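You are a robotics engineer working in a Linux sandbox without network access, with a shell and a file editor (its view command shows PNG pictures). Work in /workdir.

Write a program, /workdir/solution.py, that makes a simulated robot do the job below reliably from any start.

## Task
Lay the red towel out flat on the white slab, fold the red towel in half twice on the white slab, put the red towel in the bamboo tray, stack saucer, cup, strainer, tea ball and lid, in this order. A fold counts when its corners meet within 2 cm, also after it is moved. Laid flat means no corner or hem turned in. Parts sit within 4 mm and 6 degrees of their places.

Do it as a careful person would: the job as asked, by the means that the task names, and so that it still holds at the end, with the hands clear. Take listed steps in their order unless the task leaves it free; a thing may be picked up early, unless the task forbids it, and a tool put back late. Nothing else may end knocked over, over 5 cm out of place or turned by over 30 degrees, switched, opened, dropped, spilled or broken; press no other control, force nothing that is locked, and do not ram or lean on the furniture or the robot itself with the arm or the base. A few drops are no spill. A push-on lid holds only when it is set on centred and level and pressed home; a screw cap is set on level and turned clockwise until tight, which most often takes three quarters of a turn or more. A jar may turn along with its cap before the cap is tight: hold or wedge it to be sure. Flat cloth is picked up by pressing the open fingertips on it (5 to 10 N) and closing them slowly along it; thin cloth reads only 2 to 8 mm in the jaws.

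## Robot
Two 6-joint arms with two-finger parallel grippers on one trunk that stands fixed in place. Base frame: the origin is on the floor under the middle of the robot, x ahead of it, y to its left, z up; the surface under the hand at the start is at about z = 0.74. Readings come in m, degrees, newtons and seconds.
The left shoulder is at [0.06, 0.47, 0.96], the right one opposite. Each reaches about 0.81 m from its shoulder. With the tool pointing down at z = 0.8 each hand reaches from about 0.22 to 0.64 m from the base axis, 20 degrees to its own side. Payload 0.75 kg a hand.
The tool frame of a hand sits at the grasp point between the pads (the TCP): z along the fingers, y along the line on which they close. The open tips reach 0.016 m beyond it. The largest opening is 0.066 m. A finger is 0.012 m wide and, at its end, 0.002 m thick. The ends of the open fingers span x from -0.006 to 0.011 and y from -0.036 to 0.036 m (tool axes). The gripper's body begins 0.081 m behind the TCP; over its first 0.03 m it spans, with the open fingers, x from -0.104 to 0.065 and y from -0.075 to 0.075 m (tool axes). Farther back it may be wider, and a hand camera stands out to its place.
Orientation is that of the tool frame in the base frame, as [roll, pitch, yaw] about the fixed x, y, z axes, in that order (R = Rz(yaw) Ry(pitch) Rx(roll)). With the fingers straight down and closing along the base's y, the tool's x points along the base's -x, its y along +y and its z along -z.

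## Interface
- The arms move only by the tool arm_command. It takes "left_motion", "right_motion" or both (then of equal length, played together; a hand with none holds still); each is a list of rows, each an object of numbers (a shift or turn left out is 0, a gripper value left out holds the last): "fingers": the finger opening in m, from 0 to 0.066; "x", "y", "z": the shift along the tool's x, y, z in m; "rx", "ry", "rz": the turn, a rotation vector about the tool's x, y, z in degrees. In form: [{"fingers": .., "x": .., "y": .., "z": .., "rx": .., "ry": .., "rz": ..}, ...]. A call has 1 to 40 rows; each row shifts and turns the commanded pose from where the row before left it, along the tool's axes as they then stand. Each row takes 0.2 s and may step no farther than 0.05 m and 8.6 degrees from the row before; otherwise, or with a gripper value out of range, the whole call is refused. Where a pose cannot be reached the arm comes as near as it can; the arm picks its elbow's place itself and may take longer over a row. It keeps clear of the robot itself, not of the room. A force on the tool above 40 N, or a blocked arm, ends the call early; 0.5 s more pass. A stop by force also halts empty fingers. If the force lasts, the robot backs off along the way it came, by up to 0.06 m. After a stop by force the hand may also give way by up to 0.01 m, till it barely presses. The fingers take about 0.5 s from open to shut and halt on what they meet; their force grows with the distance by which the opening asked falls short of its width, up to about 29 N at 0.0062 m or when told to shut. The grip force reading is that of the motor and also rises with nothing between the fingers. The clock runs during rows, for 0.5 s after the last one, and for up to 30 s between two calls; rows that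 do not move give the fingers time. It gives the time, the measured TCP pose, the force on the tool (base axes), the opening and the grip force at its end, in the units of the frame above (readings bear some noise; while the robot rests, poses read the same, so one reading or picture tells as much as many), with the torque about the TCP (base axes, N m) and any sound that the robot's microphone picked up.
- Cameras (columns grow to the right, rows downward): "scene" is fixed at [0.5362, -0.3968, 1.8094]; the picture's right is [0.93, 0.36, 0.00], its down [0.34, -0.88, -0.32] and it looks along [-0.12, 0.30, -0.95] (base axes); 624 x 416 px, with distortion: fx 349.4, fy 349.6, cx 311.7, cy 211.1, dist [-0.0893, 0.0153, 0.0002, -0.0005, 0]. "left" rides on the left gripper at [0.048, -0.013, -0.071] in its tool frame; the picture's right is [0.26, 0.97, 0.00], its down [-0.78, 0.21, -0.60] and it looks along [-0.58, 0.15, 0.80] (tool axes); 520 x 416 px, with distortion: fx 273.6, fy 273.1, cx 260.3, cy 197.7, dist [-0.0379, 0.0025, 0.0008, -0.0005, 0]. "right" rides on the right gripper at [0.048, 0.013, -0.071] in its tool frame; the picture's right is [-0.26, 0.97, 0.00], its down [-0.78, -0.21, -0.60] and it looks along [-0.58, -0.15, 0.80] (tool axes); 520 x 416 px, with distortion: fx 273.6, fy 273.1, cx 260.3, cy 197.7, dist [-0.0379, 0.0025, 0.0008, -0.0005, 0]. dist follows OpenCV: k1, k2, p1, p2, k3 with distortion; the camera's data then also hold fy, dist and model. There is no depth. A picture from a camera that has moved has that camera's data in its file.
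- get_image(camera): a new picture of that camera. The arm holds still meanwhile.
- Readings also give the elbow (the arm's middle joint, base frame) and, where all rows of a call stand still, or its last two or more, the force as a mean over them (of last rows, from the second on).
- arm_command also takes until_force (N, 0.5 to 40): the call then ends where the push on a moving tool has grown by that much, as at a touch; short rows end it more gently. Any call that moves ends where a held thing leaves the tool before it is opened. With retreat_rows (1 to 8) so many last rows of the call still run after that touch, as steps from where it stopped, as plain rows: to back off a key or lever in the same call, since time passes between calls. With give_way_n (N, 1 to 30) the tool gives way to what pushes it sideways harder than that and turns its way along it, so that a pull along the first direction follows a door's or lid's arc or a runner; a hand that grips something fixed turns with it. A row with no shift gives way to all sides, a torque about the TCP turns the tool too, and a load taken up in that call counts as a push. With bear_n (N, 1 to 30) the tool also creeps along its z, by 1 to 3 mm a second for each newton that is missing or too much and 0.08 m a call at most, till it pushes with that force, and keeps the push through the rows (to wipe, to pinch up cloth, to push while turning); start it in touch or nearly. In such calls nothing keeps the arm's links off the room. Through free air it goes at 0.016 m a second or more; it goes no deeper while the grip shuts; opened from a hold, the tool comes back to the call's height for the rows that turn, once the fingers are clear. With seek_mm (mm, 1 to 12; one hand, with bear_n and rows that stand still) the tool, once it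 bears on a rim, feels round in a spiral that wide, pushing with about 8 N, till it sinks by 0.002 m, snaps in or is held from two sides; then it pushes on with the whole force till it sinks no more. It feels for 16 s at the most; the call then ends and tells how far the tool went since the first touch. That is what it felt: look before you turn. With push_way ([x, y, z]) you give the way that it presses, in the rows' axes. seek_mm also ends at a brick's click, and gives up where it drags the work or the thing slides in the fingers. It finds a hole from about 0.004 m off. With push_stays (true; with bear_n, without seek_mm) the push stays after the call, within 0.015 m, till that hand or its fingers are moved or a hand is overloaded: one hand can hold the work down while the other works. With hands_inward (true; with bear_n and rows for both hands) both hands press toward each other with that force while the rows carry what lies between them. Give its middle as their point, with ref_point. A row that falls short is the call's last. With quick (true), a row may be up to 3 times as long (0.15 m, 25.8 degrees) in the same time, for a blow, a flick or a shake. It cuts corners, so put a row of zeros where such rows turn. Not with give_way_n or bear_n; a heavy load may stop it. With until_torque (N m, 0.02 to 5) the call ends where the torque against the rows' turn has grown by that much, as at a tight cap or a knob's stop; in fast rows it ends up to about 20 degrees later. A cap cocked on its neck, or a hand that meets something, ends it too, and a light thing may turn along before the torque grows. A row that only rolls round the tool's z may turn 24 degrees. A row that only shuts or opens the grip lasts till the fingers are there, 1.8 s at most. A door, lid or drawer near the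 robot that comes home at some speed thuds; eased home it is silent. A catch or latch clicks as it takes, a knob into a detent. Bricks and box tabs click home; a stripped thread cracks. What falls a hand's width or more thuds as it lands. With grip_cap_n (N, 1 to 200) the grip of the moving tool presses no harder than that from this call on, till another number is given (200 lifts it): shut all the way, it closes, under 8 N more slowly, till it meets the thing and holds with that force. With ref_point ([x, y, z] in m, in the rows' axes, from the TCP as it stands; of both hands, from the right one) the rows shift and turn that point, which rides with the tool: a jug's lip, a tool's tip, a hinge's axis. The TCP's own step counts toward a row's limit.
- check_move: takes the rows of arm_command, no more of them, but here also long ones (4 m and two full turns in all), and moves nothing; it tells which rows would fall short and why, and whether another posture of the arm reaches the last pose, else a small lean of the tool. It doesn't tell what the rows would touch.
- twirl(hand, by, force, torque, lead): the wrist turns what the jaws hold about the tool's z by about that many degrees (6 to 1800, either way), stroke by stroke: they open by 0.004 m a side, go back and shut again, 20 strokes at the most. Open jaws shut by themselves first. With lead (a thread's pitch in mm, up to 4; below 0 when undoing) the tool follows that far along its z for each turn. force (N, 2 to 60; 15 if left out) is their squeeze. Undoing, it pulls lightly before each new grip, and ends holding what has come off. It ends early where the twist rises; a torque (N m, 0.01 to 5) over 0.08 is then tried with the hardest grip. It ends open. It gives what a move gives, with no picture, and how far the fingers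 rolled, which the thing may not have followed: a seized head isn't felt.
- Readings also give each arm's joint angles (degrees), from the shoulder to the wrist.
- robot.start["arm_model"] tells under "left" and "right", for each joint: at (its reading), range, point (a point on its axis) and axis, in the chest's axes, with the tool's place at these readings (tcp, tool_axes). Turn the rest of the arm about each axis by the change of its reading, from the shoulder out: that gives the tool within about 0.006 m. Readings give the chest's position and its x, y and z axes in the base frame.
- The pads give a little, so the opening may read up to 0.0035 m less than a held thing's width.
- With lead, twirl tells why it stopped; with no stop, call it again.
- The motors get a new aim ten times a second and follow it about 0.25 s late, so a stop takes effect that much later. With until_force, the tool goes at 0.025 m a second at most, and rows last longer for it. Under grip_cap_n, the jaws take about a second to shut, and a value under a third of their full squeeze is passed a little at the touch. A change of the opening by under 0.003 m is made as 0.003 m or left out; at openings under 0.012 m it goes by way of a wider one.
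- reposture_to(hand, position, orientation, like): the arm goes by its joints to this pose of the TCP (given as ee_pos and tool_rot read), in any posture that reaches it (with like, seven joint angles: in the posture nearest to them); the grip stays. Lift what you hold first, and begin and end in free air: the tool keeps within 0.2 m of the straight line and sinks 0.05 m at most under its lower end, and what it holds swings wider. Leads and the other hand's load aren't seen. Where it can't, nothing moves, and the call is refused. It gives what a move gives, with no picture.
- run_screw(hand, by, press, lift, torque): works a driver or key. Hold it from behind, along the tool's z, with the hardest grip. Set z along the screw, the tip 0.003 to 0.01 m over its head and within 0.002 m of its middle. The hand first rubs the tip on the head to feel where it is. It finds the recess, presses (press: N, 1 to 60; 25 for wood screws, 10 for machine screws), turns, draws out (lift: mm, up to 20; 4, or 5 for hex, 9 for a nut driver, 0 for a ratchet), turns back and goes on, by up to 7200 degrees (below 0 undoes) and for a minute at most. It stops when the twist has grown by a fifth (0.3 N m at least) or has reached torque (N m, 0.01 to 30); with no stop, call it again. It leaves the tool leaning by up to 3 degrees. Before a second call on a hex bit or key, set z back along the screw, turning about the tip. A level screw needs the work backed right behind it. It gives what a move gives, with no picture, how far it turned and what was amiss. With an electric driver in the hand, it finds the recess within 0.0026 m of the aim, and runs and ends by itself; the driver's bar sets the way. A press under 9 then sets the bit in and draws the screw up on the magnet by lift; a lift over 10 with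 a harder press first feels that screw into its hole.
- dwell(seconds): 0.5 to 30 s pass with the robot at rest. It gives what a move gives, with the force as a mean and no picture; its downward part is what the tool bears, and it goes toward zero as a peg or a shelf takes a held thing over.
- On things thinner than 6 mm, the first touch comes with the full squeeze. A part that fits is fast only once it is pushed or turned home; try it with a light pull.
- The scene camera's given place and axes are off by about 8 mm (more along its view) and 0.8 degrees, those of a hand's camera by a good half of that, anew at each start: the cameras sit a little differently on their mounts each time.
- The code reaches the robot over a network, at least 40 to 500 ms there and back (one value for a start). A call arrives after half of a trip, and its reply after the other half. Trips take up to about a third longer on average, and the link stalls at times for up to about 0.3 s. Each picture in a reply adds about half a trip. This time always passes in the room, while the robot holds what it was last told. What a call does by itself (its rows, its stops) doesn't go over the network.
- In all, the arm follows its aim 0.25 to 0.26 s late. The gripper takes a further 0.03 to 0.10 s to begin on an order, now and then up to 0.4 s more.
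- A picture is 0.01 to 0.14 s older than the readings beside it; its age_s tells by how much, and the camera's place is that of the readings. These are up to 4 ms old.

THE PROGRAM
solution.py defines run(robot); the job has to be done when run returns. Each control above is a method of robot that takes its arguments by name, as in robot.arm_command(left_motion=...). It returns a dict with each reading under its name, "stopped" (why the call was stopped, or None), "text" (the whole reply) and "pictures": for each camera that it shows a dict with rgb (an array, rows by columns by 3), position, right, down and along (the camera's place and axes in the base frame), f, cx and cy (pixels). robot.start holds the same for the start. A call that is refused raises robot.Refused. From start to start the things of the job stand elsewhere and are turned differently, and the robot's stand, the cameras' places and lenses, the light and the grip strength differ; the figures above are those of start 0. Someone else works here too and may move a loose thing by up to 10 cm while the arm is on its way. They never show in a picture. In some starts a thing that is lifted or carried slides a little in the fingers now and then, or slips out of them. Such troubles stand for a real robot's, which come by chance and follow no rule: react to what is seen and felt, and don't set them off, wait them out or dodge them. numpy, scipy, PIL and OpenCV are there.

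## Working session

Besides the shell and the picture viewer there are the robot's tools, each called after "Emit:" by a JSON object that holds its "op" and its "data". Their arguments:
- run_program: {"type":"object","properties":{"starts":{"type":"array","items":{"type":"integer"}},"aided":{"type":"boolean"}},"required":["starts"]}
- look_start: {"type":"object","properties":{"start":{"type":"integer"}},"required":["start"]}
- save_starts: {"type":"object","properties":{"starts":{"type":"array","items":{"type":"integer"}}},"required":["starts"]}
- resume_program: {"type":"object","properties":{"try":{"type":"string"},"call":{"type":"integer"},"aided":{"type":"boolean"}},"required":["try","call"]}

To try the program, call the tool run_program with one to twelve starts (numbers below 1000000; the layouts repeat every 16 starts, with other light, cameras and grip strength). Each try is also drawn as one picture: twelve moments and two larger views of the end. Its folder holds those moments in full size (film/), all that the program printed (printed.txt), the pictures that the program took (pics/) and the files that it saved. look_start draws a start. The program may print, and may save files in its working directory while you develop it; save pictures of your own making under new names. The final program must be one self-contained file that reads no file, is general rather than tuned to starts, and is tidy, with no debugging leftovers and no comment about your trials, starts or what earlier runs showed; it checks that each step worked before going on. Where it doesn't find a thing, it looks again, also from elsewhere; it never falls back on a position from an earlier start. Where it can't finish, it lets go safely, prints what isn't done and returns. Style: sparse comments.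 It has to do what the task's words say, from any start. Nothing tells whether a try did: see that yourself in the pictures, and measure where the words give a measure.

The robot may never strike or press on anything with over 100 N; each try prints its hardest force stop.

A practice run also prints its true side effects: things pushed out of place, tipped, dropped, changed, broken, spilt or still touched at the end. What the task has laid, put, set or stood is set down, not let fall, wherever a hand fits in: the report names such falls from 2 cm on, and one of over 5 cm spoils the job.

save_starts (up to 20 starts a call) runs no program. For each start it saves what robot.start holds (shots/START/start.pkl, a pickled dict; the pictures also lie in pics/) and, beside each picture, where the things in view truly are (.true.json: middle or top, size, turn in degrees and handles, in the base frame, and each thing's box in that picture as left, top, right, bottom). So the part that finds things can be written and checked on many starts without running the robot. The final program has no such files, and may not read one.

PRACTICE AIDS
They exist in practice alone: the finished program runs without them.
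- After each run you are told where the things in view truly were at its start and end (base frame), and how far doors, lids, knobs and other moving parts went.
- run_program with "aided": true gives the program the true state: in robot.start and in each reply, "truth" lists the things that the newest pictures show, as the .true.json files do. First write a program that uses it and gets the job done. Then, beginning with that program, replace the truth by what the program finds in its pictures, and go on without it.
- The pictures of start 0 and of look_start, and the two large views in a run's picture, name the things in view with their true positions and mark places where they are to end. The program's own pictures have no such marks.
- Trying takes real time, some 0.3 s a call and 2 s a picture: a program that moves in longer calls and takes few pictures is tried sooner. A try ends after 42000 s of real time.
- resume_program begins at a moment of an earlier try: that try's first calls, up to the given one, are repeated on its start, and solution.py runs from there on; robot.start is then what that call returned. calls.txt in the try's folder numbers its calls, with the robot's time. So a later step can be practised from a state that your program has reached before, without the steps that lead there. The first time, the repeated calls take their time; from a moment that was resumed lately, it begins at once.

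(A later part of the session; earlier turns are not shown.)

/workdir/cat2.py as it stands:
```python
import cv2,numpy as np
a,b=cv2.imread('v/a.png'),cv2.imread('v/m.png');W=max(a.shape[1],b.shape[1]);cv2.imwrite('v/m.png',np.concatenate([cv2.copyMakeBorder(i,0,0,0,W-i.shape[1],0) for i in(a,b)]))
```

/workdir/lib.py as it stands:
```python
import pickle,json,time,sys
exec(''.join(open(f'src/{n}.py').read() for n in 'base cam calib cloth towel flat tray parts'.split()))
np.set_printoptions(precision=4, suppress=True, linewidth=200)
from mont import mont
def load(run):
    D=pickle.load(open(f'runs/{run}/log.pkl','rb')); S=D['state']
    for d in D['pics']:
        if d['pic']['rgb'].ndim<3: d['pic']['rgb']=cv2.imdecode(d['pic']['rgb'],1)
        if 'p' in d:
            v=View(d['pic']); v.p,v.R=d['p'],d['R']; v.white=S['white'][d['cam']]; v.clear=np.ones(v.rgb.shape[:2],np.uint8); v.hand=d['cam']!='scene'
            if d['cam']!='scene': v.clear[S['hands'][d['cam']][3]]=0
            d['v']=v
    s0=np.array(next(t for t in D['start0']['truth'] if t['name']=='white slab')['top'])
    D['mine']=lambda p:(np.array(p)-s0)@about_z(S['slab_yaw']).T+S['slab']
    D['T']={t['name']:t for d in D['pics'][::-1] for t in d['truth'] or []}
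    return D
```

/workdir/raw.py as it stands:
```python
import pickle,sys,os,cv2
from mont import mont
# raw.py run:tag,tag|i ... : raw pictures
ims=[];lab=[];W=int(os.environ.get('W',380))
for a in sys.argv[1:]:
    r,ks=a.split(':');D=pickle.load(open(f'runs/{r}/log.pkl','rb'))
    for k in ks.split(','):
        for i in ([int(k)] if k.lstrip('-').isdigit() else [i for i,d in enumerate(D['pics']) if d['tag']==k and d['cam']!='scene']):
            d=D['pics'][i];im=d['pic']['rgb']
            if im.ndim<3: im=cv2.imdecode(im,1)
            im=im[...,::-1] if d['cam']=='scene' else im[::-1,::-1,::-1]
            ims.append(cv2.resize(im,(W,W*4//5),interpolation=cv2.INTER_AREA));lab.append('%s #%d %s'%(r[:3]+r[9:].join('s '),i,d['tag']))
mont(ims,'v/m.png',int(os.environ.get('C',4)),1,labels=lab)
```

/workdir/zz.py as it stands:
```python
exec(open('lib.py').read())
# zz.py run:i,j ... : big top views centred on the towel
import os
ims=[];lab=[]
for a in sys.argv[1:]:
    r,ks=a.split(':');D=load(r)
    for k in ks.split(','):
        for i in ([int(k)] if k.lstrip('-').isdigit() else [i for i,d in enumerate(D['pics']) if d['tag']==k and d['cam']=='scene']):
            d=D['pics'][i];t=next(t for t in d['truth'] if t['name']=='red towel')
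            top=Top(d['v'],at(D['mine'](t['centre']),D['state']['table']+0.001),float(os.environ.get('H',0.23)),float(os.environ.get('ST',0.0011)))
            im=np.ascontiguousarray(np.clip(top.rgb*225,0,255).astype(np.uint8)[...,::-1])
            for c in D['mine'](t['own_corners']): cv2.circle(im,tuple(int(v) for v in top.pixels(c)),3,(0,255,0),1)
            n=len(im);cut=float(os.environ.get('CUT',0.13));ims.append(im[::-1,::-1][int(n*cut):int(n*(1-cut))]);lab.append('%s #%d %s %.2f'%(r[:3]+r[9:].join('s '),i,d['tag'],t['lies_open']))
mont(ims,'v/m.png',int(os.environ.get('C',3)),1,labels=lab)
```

View /workdir/v/a.png

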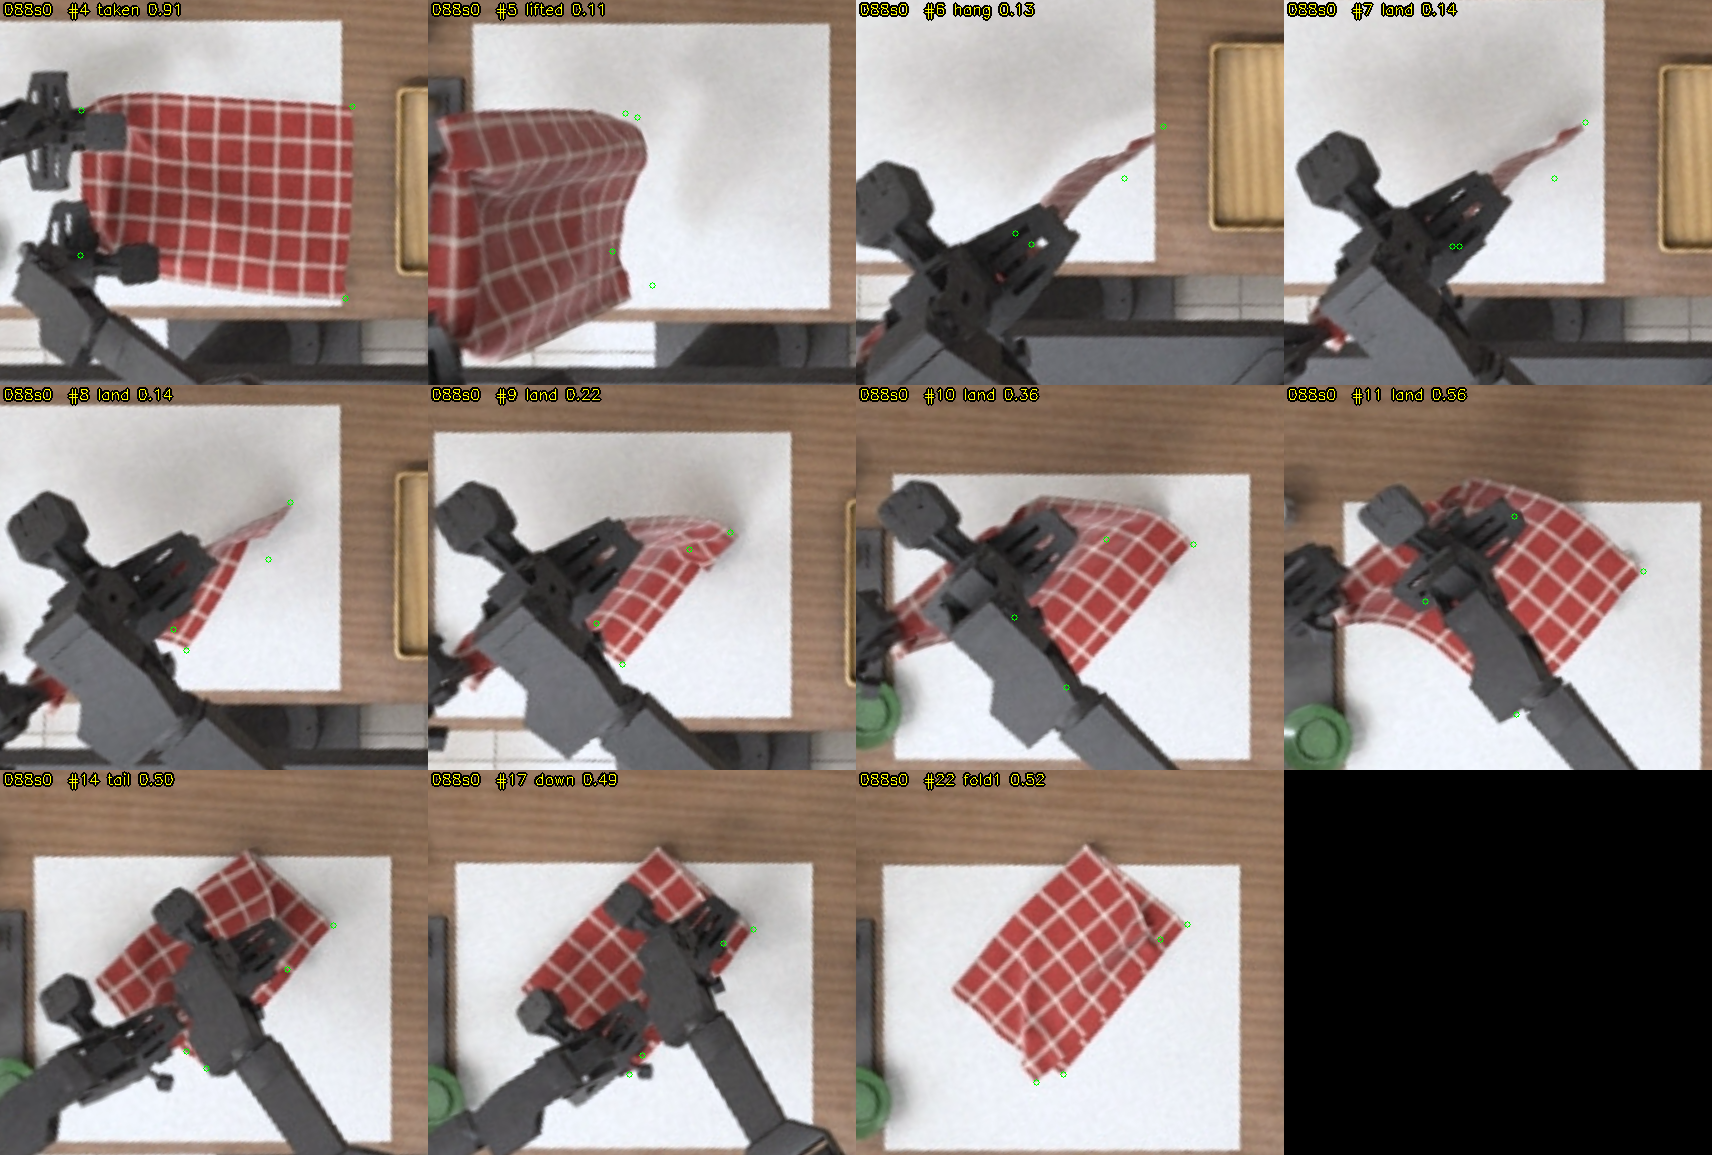

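View /workdir/v/m.png

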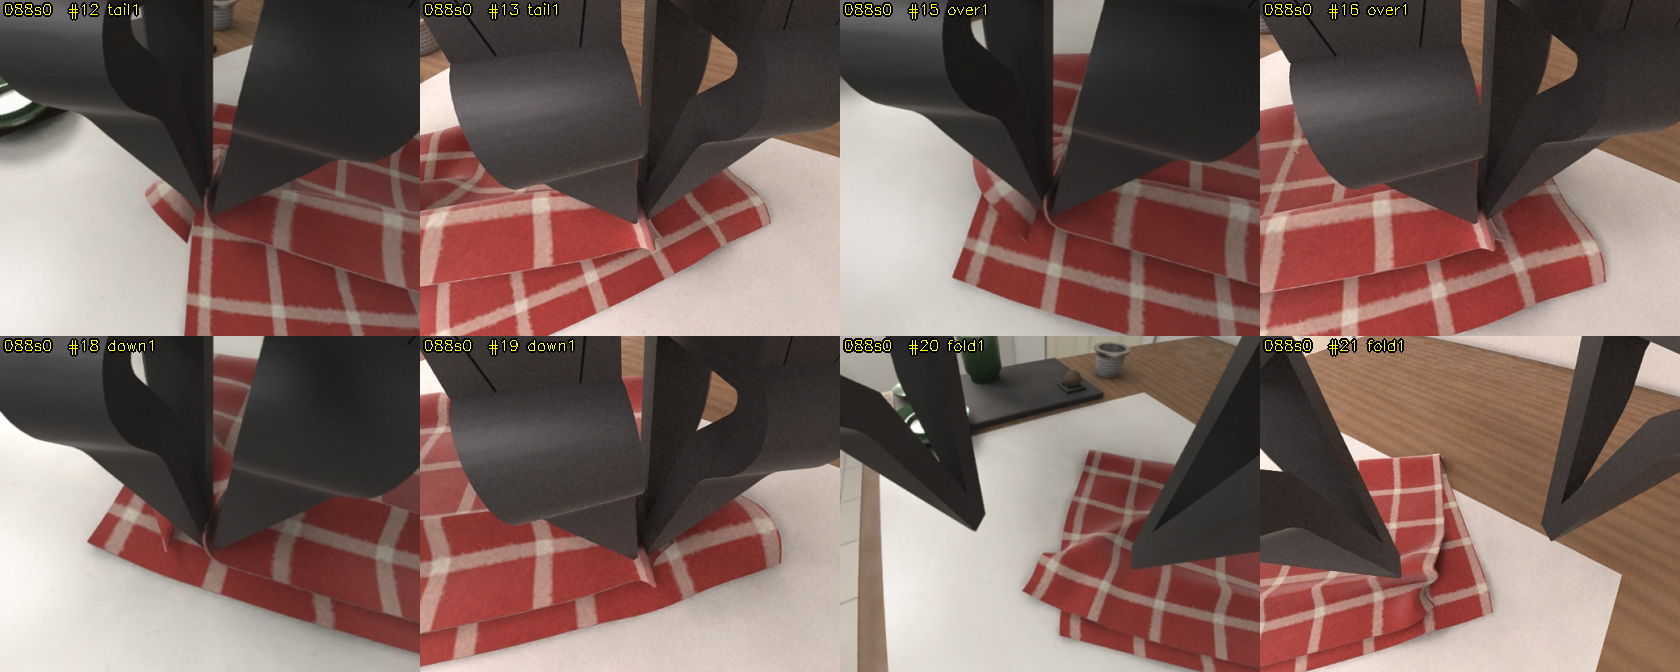

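```bash
cd /workdir && ls -la --time-style=+%d_%H:%M src/e*.py old/ | awk '{print $6,$7}' | sort | tr '\n' ';'; ls runs | tr '\n' ' '; ls *.md *.txt 2>/dev/null; for n in 16 17 19 22; do echo "--- e$n"; cat src/e$n.py; done
```

```text
 ; ; ;02_20:29 src/e1.py;02_20:35 src/e2.py;02_20:39 src/e3.py;02_20:44 src/e4.py;02_21:09 src/e5.py;02_21:52 src/e6.py;02_21:56 src/e7.py;02_22:16 src/e8.py;02_22:23 src/e10.py;02_22:48 src/e9.py;02_22:53 src/e11.py;02_22:56 src/e12.py;02_23:03 src/e13.py;03_00:12 src/e14.py;03_00:16 src/e15.py;03_00:22 src/e16.py;03_00:28 src/e17.py;03_00:33 src/e18.py;03_00:41 src/e19.py;03_01:04 src/e20.py;03_01:18 src/e22.py;03_01:23 src/e21.py;03_01:31 src/e23.py;03_01:42 src/e24.py;03_01:59 src/e25.py;03_02:11 src/e26.py;03_02:58 src/e27.py;03_03:01 src/e28.py;03_03:08 src/e29.py;03_03:12 src/e30.py;03_03:16 src/e31.py;03_03:19 src/e32.py;03_03:29 src/e33.py;03_03:35 src/e34.py;03_04:11 src/e35.py;03_04:45 src/e36.py;03_07:19 fold_v1.py;03_07:19 src/e40.py;03_07:19 towel_v1.py;03_07:19 tray_v1.py;03_07:58 src/e41.py;03_08:01 fold_v2.py;03_08:01 towel_v2.py;03_08:38 src/e42.py;03_08:41 src/e43.py;03_08:52 cloth_v1.py;03_08:52 flat_v1.py;03_21:09 src/e44.py;03_21:38 cloth_v2.py;03_21:38 flat_v2.py;03_21:38 towel_v3.py;03_21:40 .;03_21:40 fold_v3.py;03_21:40 src/e45.py;03_22:06 ..;03_22:07 src/e46.py;002_start0 003_start0 004_start0 004_start1 005_start0 005_start22 005_start3 006_start18 006_start27 006_start28 006_start31 006_start4 006_start9 007_start0 007_start1 007_start5 008_start0 008_start1 008_start5 009_start1 010_start1 011_start1 012_start1 013_start1 014_start0 014_start5 014_start9 015_start9 016_start9 017_start9 018_start9 019_start9 020_start9 021_start9 022_start9 023_start9 024_start9 025_start9 026_start9 027_start9 028_start9 029_start9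 030_start9 031_start9 032_start9 033_start9 034_start9 035_start9 036_start9 037_start9 038_start9 039_start9 040_start9 041_start9 042_start9 043_start9 044_start9 045_start9 046_start9 047_start9 048_start9 049_start9 050_start9 051_start9 052_start9 053_start9 054_start9 055_start9 056_start9 057_start9 058_start9 059_start9 060_start9 061_start9 062_start0 062_start12 062_start3 062_start5 062_start7 062_start9 063_start0 063_start3 064_start0 064_start3 065_start10 065_start14 065_start5 065_start7 065_start8 065_start9 066_start1 066_start10 066_start11 066_start12 066_start2 066_start7 066_start8 066_start9 067_start13 067_start15 067_start4 067_start6 067_start7 068_start10 068_start13 068_start3 068_start4 068_start6 068_start8 069_start1 069_start10 069_start2 069_start3 069_start4 069_start6 070_start1 070_start13 070_start14 070_start3 070_start4 070_start7 071_start0 071_start1 071_start11 071_start12 071_start13 071_start14 071_start2 071_start3 071_start4 071_start5 071_start7 071_start8 072_start4 073_start4 074_start4 075_start4 076_start4 077_start0 077_start1 077_start10 077_start11 077_start12 077_start2 077_start3 077_start4 077_start5 077_start6 077_start7 077_start8 078_start0 079_start0 080_start5 081_start0 081_start10 081_start12 081_start2 081_start6 081_start8 082_start12 083_start0 084_start12 085_start2 086_start12 087_start0 087_start1 087_start10 087_start11 087_start12 087_start2 087_start3 087_start4 087_start5 087_start6 087_start7 087_start8 088_start0 NOTES.md
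dog.txt
variant.txt
--- e16

def job(rig):
    L, R = rig.hands
    resume(rig, '019_start9'); z = rig.table; V = variant()
    T = true_tray(rig)
    slide_tray(rig, T, (np.array([0.43, -0.41, z]), 0.0))
    c = corners_now(rig, 'begin')
    mid = {L: (c[1] + c[2]) / 2, R: (c[0] + c[3]) / 2}
    P = {h: (at(m - [0, h.side * 0.016, 0], rig.table), tool(-90 * h.side)) for h, m in mid.items()}
    rig.go({h: (p + 0.12 * UP, Rt, OPEN) for h, (p, Rt) in P.items()})
    if not pinch(rig, P, width=0.06, force=5): return
    w = dist(L.tip, R.tip) + 0.002; C0 = (L.tip + R.tip) / 2
    def pair(C, yaw, height, tilt):
        v, s = direction(yaw), direction(yaw + 90)
        T = {h: turned(np.radians(t) * np.cross(v, UP)) for h, t in zip(rig.hands, np.broadcast_to(tilt, 2))}
        return {h: (p, h.ease(p, T[h] @ tool(yaw - 90 * h.side))) for h in rig.hands for p in [at(C + h.side * w / 2 * s, z + height)]}
    y = V.get('y', -0.03); X = lambda x: np.array([x, y, 0]); x0 = V.get('x0', 0.57)
    rig.go(audit(rig, [pair(X(C0[0] + 0.02), 0, 0.13, 0), pair(X(x0), 0, 0.17, 10)]), step=0.02)
    corners_now(rig, 'hang')
    rig.go(audit(rig, [pair(X(x0), 0, 0.125, 15), pair(X(x0 - 0.07), 0, 0.09, 20), pair(X(x0 - 0.15), 0, 0.03, 35), pair(X(x0 - 0.17), 0, 0.012, 35)]), step=0.015)
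    corners_now(rig, 'laid')
    a = V.get('a', 70); E = np.array(V.get('A', [0.285, -0.07, 0])) + w / 2 * direction(a - 90); v = direction(a)
    path = [pair(X(x0 - 0.17) + u * (E - X(x0 - 0.17)), a * u, 0.01, (35 * max(1 - 2 * u, 0), 35)) for u in np.linspace(0.2, 1, 5)]
    rig.go(audit(rig, path), step=0.015)
    corners_now(rig, 'slid'); state(rig, 'slid')
    rig.go({h: [(None, None, 0.008), (None, None, 0.016), (h.goal[0] - 0.06 * h.goal[1][:, 2],)] for h in rig.hands}, step=0.015, free=False)
    c = corners_now(rig, 'x', False)
    park(rig, [R]); hover(rig, {L: c[1] + [0.03, -0.03, 0]})
    park(rig)
    corners_now(rig, 'fold'); print(truth(rig, reply=rig.seen)['corners'])
--- e17

def job(rig):
    L, R = rig.hands
    resume(rig, '019_start9'); z = rig.table; V = variant()
    T = true_tray(rig)
    slide_tray(rig, T, (np.array([0.43, -0.41, z]), 0.0))
    P = {h: at([0.42, 0.01 + h.side * 0.15], z) for h in rig.hands}
    rig.go({h: [(p + 0.1 * UP, tool(0, 0, 90 * h.side), 0.03), (p + 0.015 * UP,)] for h, p in P.items()})
    rig.go({h: (p - 0.008 * UP,) for h, p in P.items()}, step=0.007, free=False)
    rig.go({h: (p - 0.008 * UP - [0, 0.05, 0],) for h, p in P.items()}, step=0.01, free=False); state(rig, 'pushed')
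    rig.go({h: (h.goal[0] + 0.1 * UP,) for h in rig.hands})
    c = corners_now(rig, 'begin')
    b, lean = 0.02 * 0.707, 0
    def pair(x, height, w, lean=lean):
        return {h: (p, h.ease(p, tool(-45 * h.side, lean))) for h in rig.hands for p in [at([x, y + h.side * w / 2], z + height)]}
    y = (c[2][1] + c[3][1]) / 2; w = dist(c[2], c[3]) - 2 * b + V.get('taut', 0.008)
    P = {h: (at(k + [b, -h.side * b, 0], z), tool(-45 * h.side, lean)) for h, k in ((L, c[2]), (R, c[3]))}
    rig.go({h: (p + 0.1 * UP, Rt, OPEN) for h, (p, Rt) in P.items()})
    if not pinch(rig, P, width=0.056, force=4): return
    rig.go(audit(rig, [pair(0.33, 0.15, w), pair(0.29, 0.30, w)]), step=0.025)
    corners_now(rig, 'hang'); state(rig, 'hang')
    rig.go(audit(rig, [pair(0.27, 0.255, w), pair(0.33, 0.235, w), pair(0.40, 0.195, w), pair(0.48, 0.13, w)]), step=0.02)
    c = corners_now(rig, 'mid')
    tail = (c[0] + c[1]) / 2; x = tail[0] + b
    rig.go(audit(rig, [pair(x + 0.12 * (1 - np.sin(t)), 0.115 * np.cos(t), w) for t in np.radians([20, 40, 60])]), step=0.02)
    for h in rig.hands: rig.look(h, 'over')
    c = corners_now(rig, 'over'); tail = (c[0] + c[1]) / 2; x = tail[0] + b; y = tail[1]
    rig.go(audit(rig, [pair(x - 0.004, 0.03, w), pair(x - 0.006, 0.014, w), pair(x, 0.005, w)]), step=0.01)
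    corners_now(rig, 'down')
    rig.go({h: [(None, None, 0.015), (None, None, 0.03), (None, None, 0.045), (h.goal[0] + 0.06 * UP,)] for h in rig.hands}, step=0.015, free=False)
    hover(rig, {L: c[1], R: c[0]}); park(rig)
    corners_now(rig, 'fold'); print(truth(rig, reply=rig.seen)['corners'])
--- e19

def see(rig, tag, spots):
    middle, yaw, width = edge_between(rig, spots)
    rig.go({h: (*p, OPEN) for h, p in on_edge(rig, middle + 0.015 * direction(yaw), yaw, 0.1, width - 0.03).items()})
    for h in rig.hands: rig.look(h, tag)
    park(rig); spreadof(rig, tag); print(truth(rig, reply=rig.seen)['corners'])
def job(rig):
    L, R = rig.hands
    resume(rig, '034_start9'); z = rig.table; V = variant()
    edge = take_edge(rig, edge_facing(rig, box_of(overview(rig)), -20))
    if not edge: return
    tail, yaw = fold_over(rig, edge, np.array([0.34, 0.07, z]), 0, LONG)
    see(rig, 'fold2', {h: tail + h.side * SHORT / 4 * direction(yaw + 90) for h in rig.hands})
    T = true_tray(rig); goal = (np.array([0.40, -0.125, z]), 0.0)
    slide_tray(rig, T, goal); park(rig, [R])
    edge = take_edge(rig, edge_facing(rig, box_of(overview(rig)), 0))
    if not edge: return
    lay_in(rig, edge, *goal, LONG / 2)
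    see(rig, 'in', {h: goal[0] + [-0.1, h.side * SHORT / 4, 0] for h in rig.hands})
    slide_tray(rig, goal, (np.array([0.435, -0.3, z]), 5.0)); park(rig); spreadof(rig, 'end')
--- e22

import re
def grip_of(rig, h): return rig.last[h.name + '_grip_force']
def pinch2(rig, poses, width=0.06, force=2.0, depth=0.002):
    rig.go({h: [(p + 0.06 * UP, R, width), (p + 0.012 * UP, R)] for h, (p, R) in poses.items()})
    rig.settle(poses, 0.002)
    rig.go({h: (p - depth * UP, R) for h, (p, R) in poses.items()}, step=0.005, free=False)
    down = {h: h.aim for h in poses}
    log = {h: [(h.force[2], *((h.tip - poses[h][0]) * 1000).round(1))] for h in poses}
    for _ in range(3):
        rows = int(max(h.gap for h in poses) / 0.009) + 1
        if rig.send({h: [(h.pushing(-force * UP), w) for w in [None, *np.linspace(h.gap, 0.014, rows + 1)[1:]]] for h in poses}, free=False): break
    for h in poses: log[h].append((h.force[2], *((h.tip - poses[h][0]) * 1000).round(1), h.gap))
    rig.send({h: [(down[h], 0), (down[h], 0)] for h in poses}, free=False)
    for h in poses:
        log[h].append((h.force[2], *((h.tip - poses[h][0]) * 1000).round(1), h.gap, grip_of(rig, h)))
        rig.look(h, 'shut')
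        print('  ', h.name, [tuple(map(float, l)) for l in log[h]])
def job(rig):
    L, R = rig.hands
    resume(rig, '040_start9'); z = rig.table; V = variant()
    rig.go({R: ([0.3, 0, 0.86], tool(5))})
    for k in range(V['n']):
        c = corners_now(rig, 'x', False)
        P = {}
        for h, (i, j), inward in ((R, (1, 2), direction(5)),):
            m = at((c[i] + c[j]) / 2, z)
            p = m + V['bite'] * inward
            yaw = h.bearing(p) + wrap(heading(inward) - h.bearing(p), 180)
            P[h] = (p, h.lean(p, yaw))
        if k == 0: print([np.degrees(np.arccos(-Rt[2, 2])).round() for p, Rt in P.values()])
        pinch2(rig, P, V['w'], V['f'], V['d'])
        rig.go({h: (p + 0.04 * UP + 0.01 * direction(50), Rt) for h, (p, Rt) in P.items()}, step=0.01)
        for h in P: rig.look(h, 'up')
        c2 = corners_now(rig, 'x', False)
        print('pairs %.0f %.0f' % (dist(c[1], c[2]) * 1000, dist(c[0], c[3]) * 1000), 'lifted z', ((c2[[1, 2, 0, 3], 2] - z) * 1000).round(), L.gap, R.gap)
        rig.go({h: (p + 0.004 * UP, Rt) for h, (p, Rt) in P.items()}, step=0.01)
        rig.go({h: [(None, None, 0.015), (None, None, 0.03), (None, None, 0.045), (h.goal[0] + 0.06 * UP,)] for h in P}, step=0.015, free=False)
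```

```bash
cd /workdir; for r in $(seq 20 61); do d=runs/0${r}_start9; echo "$r: $(cat $d/printed.txt $d/mine.txt 2>/dev/null | grep -E "VARIANT|towel fold|fold.* spread|end spread|in spread" | sed -E 's/  +/ /g' | cut -c1-135 | tr '\n' '|')"; done | cut -c1-330
```

```text
20:  towel fold [[454, -190, 744], [453, 202, 750], [450, 204, 742], [452, -187, 742]] 0.51 0.751|
21:  towel fold [[512, 39, 740], [359, 52, 740], [443, 68, 746], [487, 46, 741]] 0.24 0.786|
22: 
23:  towel fold [[493, -105, 741], [503, -83, 757], [512, -63, 748], [517, -71, 740]] 0.27 0.781|
24: VARIANT dict(t='mid',yaw=0,h=0.07)| begin spread 47 [[-13, -25, 2], [-3, -3, 18], [6, 18, 9], [10, 10, 1]] at [ 0.506 -0.08 ] 0.27 0.781| end spread 273 [[4, 85, 1], [3, -151, 11], [8, -57, 7], [-15, 122, 1]] at [ 0.502 -0.221] 0.38 0.793|
25: VARIANT dict(t='edge',h=0.07)| begin spread 47 [[-13, -25, 2], [-3, -3, 18], [6, 18, 9], [10, 10, 1]] at [ 0.506 -0.08 ] 0.27 0.781| end spread 106 [[-44, 47, 7], [5, -48, 9], [33, -2, 8], [6, 3, 7]] at [ 0.516 -0.299] 0.19 0.806|
26: VARIANT dict(t='corner',h=0.07)| begin spread 47 [[-13, -25, 2], [-3, -3, 18], [6, 18, 9], [10, 10, 1]] at [ 0.506 -0.08 ] 0.27 0.781| end spread 284 [[-3, 108, 1], [-13, -140, 13], [17, -113, 17], [-1, 144, 1]] at [ 0.537 -0.207] 0.31 0.793|
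27: 
28:  towel fold [[675, -64, 741], [361, 167, 747], [340, 139, 740], [629, -118, 740]] 0.5 0.757|
29:  towel fold [[683, -72, 740], [376, 168, 749], [370, 168, 741], [659, -97, 740]] 0.51 0.759|
30: VARIANT dict()| end spread 47 [[1, 7, 2], [7, 14, 9], [8, 8, 7], [-15, -28, 1]] at [0.334 0.088] 0.25 0.778|
31: 
32: VARIANT dict()| towel fold [[660, -157, 740], [328, 46, 749], [317, 43, 741], [612, -154, 740]] 0.51 0.757|
33: VARIANT dict()| towel fold [[268, -191, 777], [307, 185, 752], [308, 194, 740], [316, -196, 740]] 0.45 0.778|
34: VARIANT dict()| towel fold [[678, -75, 742], [310, 54, 749], [293, 39, 741], [668, -73, 740]] 0.52 0.758|
35: VARIANT dict()|
36: VARIANT dict()| towel fold [[318, -217, 740], [322, 174, 740], [327, 179, 752], [330, -207, 742]] 0.49 0.76|
37: VARIANT dict()| towel fold1 [[297, 45, 740], [299, 29, 749], [480, -165, 744], [468, -164, 744]] 0.42 0.777|
38: VARIANT dict()|
39: VARIANT dict()| fold2 spread 91 [[-13, 29, 1], [-16, 30, 7], [48, -36, 30], [-20, -23, 1]] at [0.371 0.082] 0.24 0.791|
40: VARIANT dict()| towel fold1 [[612, -219, 740], [296, 21, 740], [303, 15, 742], [608, -218, 747]] 0.47 0.767|
41: 
42: VARIANT dict(n=3,bite=0.022,w=0.06,f=1,d=0.002)|
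43: VARIANT dict(n=4,bite=0.022,w=0.06,f=1,d=0.002)|
44: 
45: VARIANT dict(side=0,z=0.004,roll=0,f=3,**{'from':0.012})| fold2 spread 212 [[-89, 36, 2], [113, 85, 1], [-12, -36, 3], [-12, -86, 10]] at [0.376 0.002] 0.23 0.799|
46: VARIANT dict(side=0,z=0.002,roll=4,f=3,**{'from':-0.008})| fold2 spread 253 [[-8, -15, 1], [129, 82, 29], [-45, -3, 21], [-77, -64, 6]] at [ 0.337 -0.004] 0.22 0.792|
47:  towel fold1 [[282, -58, 741], [295, -60, 743], [491, -220, 743], [502, -228, 747]] 0.51 0.759|
48: 
49:  fold2 spread 60 [[-22, -5, 5], [-6, 8, 11], [38, 2, 1], [-10, -5, 1]] at [ 0.376 -0.022] 0.23 0.784|
50: VARIANT ['slow','shake slow','swing']|
51: 
52: 
53: 
54: VARIANT [(0.14,0.19),(0.18,0.185),(0.22,0.18),(0.26,0.17),(0.29,0.14),(0.30,0.11),(0.26,0.09),(0.22,0.07),(0.19,0.05)]|
55:  fold2 spread 21 [[-3, 10, 9], [4, -5, 8], [6, -9, 1], [-7, 3, 1]] at [ 0.42 -0.077] 0.23 0.795| fold2 spread 21 [[-3, 10, 9], [4, -5, 8], [6, -9, 1], [-7, 3, 1]] at [ 0.42 -0.077] 0.23 0.795|
56: VARIANT dict(turn=80,s=0.009,t=0.016)| fold2 spread 20 [[-7, 2, 7], [11, 5, 6], [4, -9, 1], [-9, 2, 1]] at [ 0.429 -0.066] 0.26 0.78|
57: VARIANT dict(bite=0.028)| begin spread 20 [[-7, 2, 7], [11, 5, 6], [4, -9, 1], [-9, 2, 1]] at [ 0.429 -0.066] 0.26 0.78| end spread 30 [[-15, 9, 15], [3, 3, 19], [10, -9, 7], [2, -2, 7]] at [ 0.335 -0.368] 0.22 0.788|
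58: VARIANT dict(bite=0.028)| begin spread 20 [[-7, 2, 7], [11, 5, 6], [4, -9, 1], [-9, 2, 1]] at [ 0.429 -0.066] 0.26 0.78| end spread 65 [[2, 2, 7], [-5, 34, 7], [-12, -31, 7], [15, -5, 10]] at [ 0.353 -0.42 ] 0.2 0.803|
59: VARIANT dict(h=0.009)| end spread 35 [[-8, 19, 7], [-10, 0, 10], [-2, -15, 7], [19, -3, 7]] at [ 0.347 -0.378] 0.22 0.791|
60: VARIANT {'in':0.028,'roll':0}| begin spread 20 [[-7, 2, 7], [11, 5, 6], [4, -9, 1], [-9, 2, 1]] at [ 0.429 -0.066] 0.26 0.78|
61: VARIANT {'in':0.042,'d':0.007}| begin spread 20 [[-7, 2, 7], [11, 5, 6], [4, -9, 1], [-9, 2, 1]] at [ 0.429 -0.066] 0.26 0.78| end spread 27 [[-5, 15, 12], [8, 7, 13], [-2, -12, 7], [-2, -9, 8]] at [ 0.315 -0.398] 0.26 0.779|
```

```bash
cd /workdir
sed -n '/def first_fold/,/return sheet/p' old/fold_v3.py; for s in 0 2 4 7 8 10 11; do echo "== $s"; grep -E "^(taken|hang|land|tail|down|RESULT|lifted)|peel|over1|tail1" runs/087_start$s/mine.txt | cut -c1-210; done
```

```text
== 0
RESULT flat 0.96 0.76 174.3
   peel width 0.270 apart 0.252
hang t=228 pairs 362 372 cross 261 213 all 444 [[-70, 133, 412], [-35, 92, 54], [35, -107, 84], [-73, -126, 439]] hands [-65, 125, 407] [-69, -121, 411] 0.0018 0.0018
    tail1 left [327. -39.] yaw 47 legs 36
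    tail1 right [ 536. -193.] yaw 65 legs 16
tail t=236 pairs 80 93 cross 256 206 all 256 [[43, 155, 67], [1, 127, 4], [40, -75, 1], [-1, -97, 82]] hands [48, 149, 59] [4, -91, 53] 0.0018 0.0018
    over1 left [328. -41.] yaw 52 legs 29
    over1 right [ 576. -173.] yaw 80 legs 12
down t=242 pairs 13 73 cross 265 202 all 270 [[8, 134, 14], [1, 138, 4], [5, -64, 4], [0, -131, 32]] hands [10, 124, 8] [5, -118, 5] 0.0016 0.0018
RESULT fold1 t=255 pairs 28 63 cross 230 202 all 247 [[-22, 122, 6], [1, 138, 4], [5, -64, 3], [-18, -105, 45]]
RESULT slip ['                                    ~~~~~~~~~~^^^^^^^^^^^^', '    raise Slip']
== 2
RESULT flat 0.96 0.754 205.2
   peel width 0.262 apart 0.247
hang t=249 pairs 378 342 cross 247 254 all 439 [[-44, 75, 37], [-70, 124, 411], [-77, -129, 424], [-98, -161, 84]] hands [-68, 119, 410] [-71, -125, 412] 0.0012 0.0035
    tail1 left [324. -72.] yaw 61 legs 16
    tail1 right [ 504. -193.] yaw 55 legs 16
tail t=257 pairs 110 94 cross 273 252 all 331 [[4, 110, 1], [83, 154, 62], [32, -92, 65], [3, -163, 10]] hands [87, 149, 59] [37, -89, 54] 0.0012 0.0032
hang t=264 pairs 380 341 cross 257 254 all 443 [[-50, 81, 36], [-69, 127, 413], [-76, -127, 422], [-86, -168, 84]] hands [-66, 122, 411] [-71, -123, 412] 0.0012 0.0032
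    tail1 left [322. -78.] yaw 63 legs 17
    tail1 right [ 500. -191.] yaw 57 legs 16
tail t=272 pairs 114 93 cross 272 254 all 333 [[5, 106, 1], [91, 152, 60], [33, -95, 64], [3, -165, 10]] hands [94, 146, 57] [38, -91, 54] 0.0012 0.0032
hang t=279 pairs 381 343 cross 257 255 all 444 [[-41, 80, 35], [-69, 127, 412], [-75, -128, 421], [-88, -168, 81]] hands [-66, 121, 409] [-69, -123, 411] 0.0012 0.0032
    tail1 left [322. -75.] yaw 61 legs 17
    tail1 right [ 497. -192.] yaw 55 legs 15
tail t=287 pairs 112 93 cross 273 253 all 333 [[4, 105, 1], [86, 151, 62], [34, -96, 64], [5, -167, 10]] hands [90, 146, 58] [40, -92, 54] 0.0012 0.0032
RESULT slip ['                                    ~~~~~~~~~~^^^^^^^^^^^^', '    raise Slip']
== 4
RESULT flat 0.97 0.75 257.0
   peel width 0.269 apart 0.252
hang t=303 pairs 379 345 cross 253 255 all 448 [[-44, 101, 35], [-69, 122, 413], [-79, -132, 416], [-38, -149, 74]] hands [-71, 122, 411] [-69, -121, 414] 0.0008 0.0019
    tail1 left [313. -44.] yaw 53 legs 56
    tail1 right [ 522. -201.] yaw 55 legs 33
tail t=311 pairs 92 66 cross 263 254 all 295 [[0, 130, 2], [67, 152, 60], [20, -98, 57], [15, -133, 1]] hands [66, 153, 58] [32, -89, 55] 0.0008 0.0019
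    over1 left [313. -44.] yaw 55 legs 37
    over1 right [ 519. -201.] yaw 53 legs 32
down t=316 pairs 14 12 cross 261 256 all 261 [[-1, 128, 2], [6, 124, 13], [3, -132, 5], [14, -132, 1]] hands [6, 126, 11] [7, -118, 7] 0.0008 0.0019
RESULT fold1 t=329 pairs 8 21 cross 261 263 all 268 [[-1, 128, 1], [-3, 136, 1], [-6, -127, 6], [14, -132, 1]]
RESULT slip ['                                    ~~~~~~~~~~^^^^^^^^^^^^', '    raise Slip']
== 7
RESULT flat 0.97 0.75 359.9
RESULT slip ['                                    ~~~~~~~~~~^^^^^^^^^^^^', '    apart = peel(rig, take_edge(rig, turn_for_folding(rig, sheet), 0.019), [(0.05, 0.2), (0.05, 0.414)])', '  File "solution.py", line
== 8
RESULT flat 0.94 0.748 193.8
RESULT slip ['                                    ~~~~~~~~~~^^^^^^^^^^^^', '    apart = peel(rig, take_edge(rig, turn_for_folding(rig, sheet), 0.019), [(0.05, 0.2), (0.05, 0.414)])', '  File "solution.py", line
== 10
RESULT flat 0.95 0.753 293.7
RESULT slip ['                                    ~~~~~~~~~~^^^^^^^^^^^^', '    apart = peel(rig, take_edge(rig, turn_for_folding(rig, sheet), 0.019), [(0.05, 0.2), (0.05, 0.414)])', '  File "solution.py", line
== 11
RESULT flat 0.95 0.757 580.1
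   peel width 0.268 apart 0.253
hang t=623 pairs 354 363 cross 261 260 all 441 [[-79, -131, 416], [-28, -142, 66], [-87, 111, 48], [-72, 130, 410]] hands [-69, 127, 410] [-69, -121, 412] 0.0012 0.0016
    tail1 left [341. -41.] yaw 51 legs 53
    tail1 right [ 535. -191.] yaw 53 legs 25
tail t=631 pairs 58 88 cross 260 233 all 260 [[24, -115, 58], [27, -106, 1], [1, 125, 8], [70, 140, 60]] hands [72, 137, 58] [35, -109, 53] 0.0012 0.0016
hang t=638 pairs 348 363 cross 261 262 all 440 [[-79, -131, 419], [-6, -149, 79], [-84, 99, 44], [-75, 130, 406]] hands [-71, 126, 406] [-70, -121, 415] 0.0012 0.0016
    tail1 left [345. -39.] yaw 51 legs 54
    tail1 right [ 538. -192.] yaw 53 legs 29
tail t=646 pairs 57 84 cross 261 235 all 263 [[25, -114, 58], [23, -109, 1], [1, 124, 7], [64, 144, 58]] hands [66, 141, 57] [35, -107, 52] 0.0012 0.0016
hang t=652 pairs 351 363 cross 263 264 all 442 [[-78, -131, 421], [-19, -149, 75], [-87, 105, 48], [-74, 131, 410]] hands [-70, 127, 410] [-70, -122, 414] 0.0012 0.0016
    tail1 left [344. -38.] yaw 49 legs 55
    tail1 right [ 552. -203.] yaw 55 legs 34
tail t=660 pairs 71 83 cross 260 270 all 298 [[23, -105, 64], [2, -135, 3], [-1, 135, 7], [62, 152, 59]] hands [65, 149, 57] [33, -99, 56] 0.0012 0.0016
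    over1 left [345. -39.] yaw 48 legs 43
    over1 right [ 548. -202.] yaw 54 legs 38
down t=665 pairs 10 11 cross 265 271 all 271 [[-2, -133, 8], [-6, -139, 1], [-2, 132, 1], [7, 132, 7]] hands [8, 128, 7] [3, -121, 5] 0.0012 0.0016
RESULT fold1 t=677 pairs 14 7 cross 261 273 all 273 [[-10, -130, 1], [-1, -140, 7], [-2, 133, 1], [5, 131, 3]]
RESULT slip ['                                    ~~~~~~~~~~^^^^^^^^^^^^', '    raise Slip']
```

```bash
cd /workdir && H=0.2 ST=0.0009 C=4 CUT=0.0 python3 zz.py 088_start0:fold1 087_start4:fold1 087_start11:fold1 087_start0:fold1; cp v/m.png v/a.png;  W=444 python3 raw.py 087_start4:fold1 087_start11:fold1; python3 cat2.py; for s in 7 8 10; do grep -B5 "RESULT slip" runs/087_start$s/mine.txt | cut -c1-170 | grep -v RESULT; done
```

```text
   sheet 0.975 yaw 22 [ 98.  89. 100.  92.] [11.  5. -1.  8.] [4. 7. 4. 8.]
    corner left [507. 163.] yaw -64 legs 48
    corner right [265.  67.] yaw -68 legs 45
  pinch left [0.5   0.146] tilt 0 down [-0.6  0.8 -0.5] shut [ 1.6 -0.3 -0.6] gap 0.0018 t 395.3
  pinch right [0.2828 0.0592] tilt 0 down [3.1 3.1 5.8] shut [1.5 0.5 0.2] gap 0.0 t 395.3
   sheet 0.984 yaw 45 [ 95. 104.  89. 107.] [ 2.  9. -1. 10.] [ 6. 10. 13.  8.]
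    corner left [517. 110.] yaw -50 legs 51
    corner right [308. -71.] yaw -48 legs 50
  pinch left [0.5159 0.0909] tilt 2 down [2.4 1.4 1.5] shut [-3.1 -1.8  0.2] gap 0.0017 t 236.6
  pinch right [ 0.327  -0.0725] tilt 0 down [1.3 0.1 1.3] shut [ 0.  -1.7  1.2] gap 0.0 t 236.6
   sheet 0.982 yaw 3 [87. 89. 85. 95.] [-2. -1. 22. -1.] [ 4.  3. 13.  5.]
  [slid t=310] [[431, -331, 3], [259, 13, 8], [507, 129, 1], [605, -256, 1]] open 0.86 top 0.76
   border 0.194
   sheet 0.891 yaw 25 [92. 87. 92. 95.] [-3.  2. 81.  2.] [ 6.  6. 11. 13.]
```

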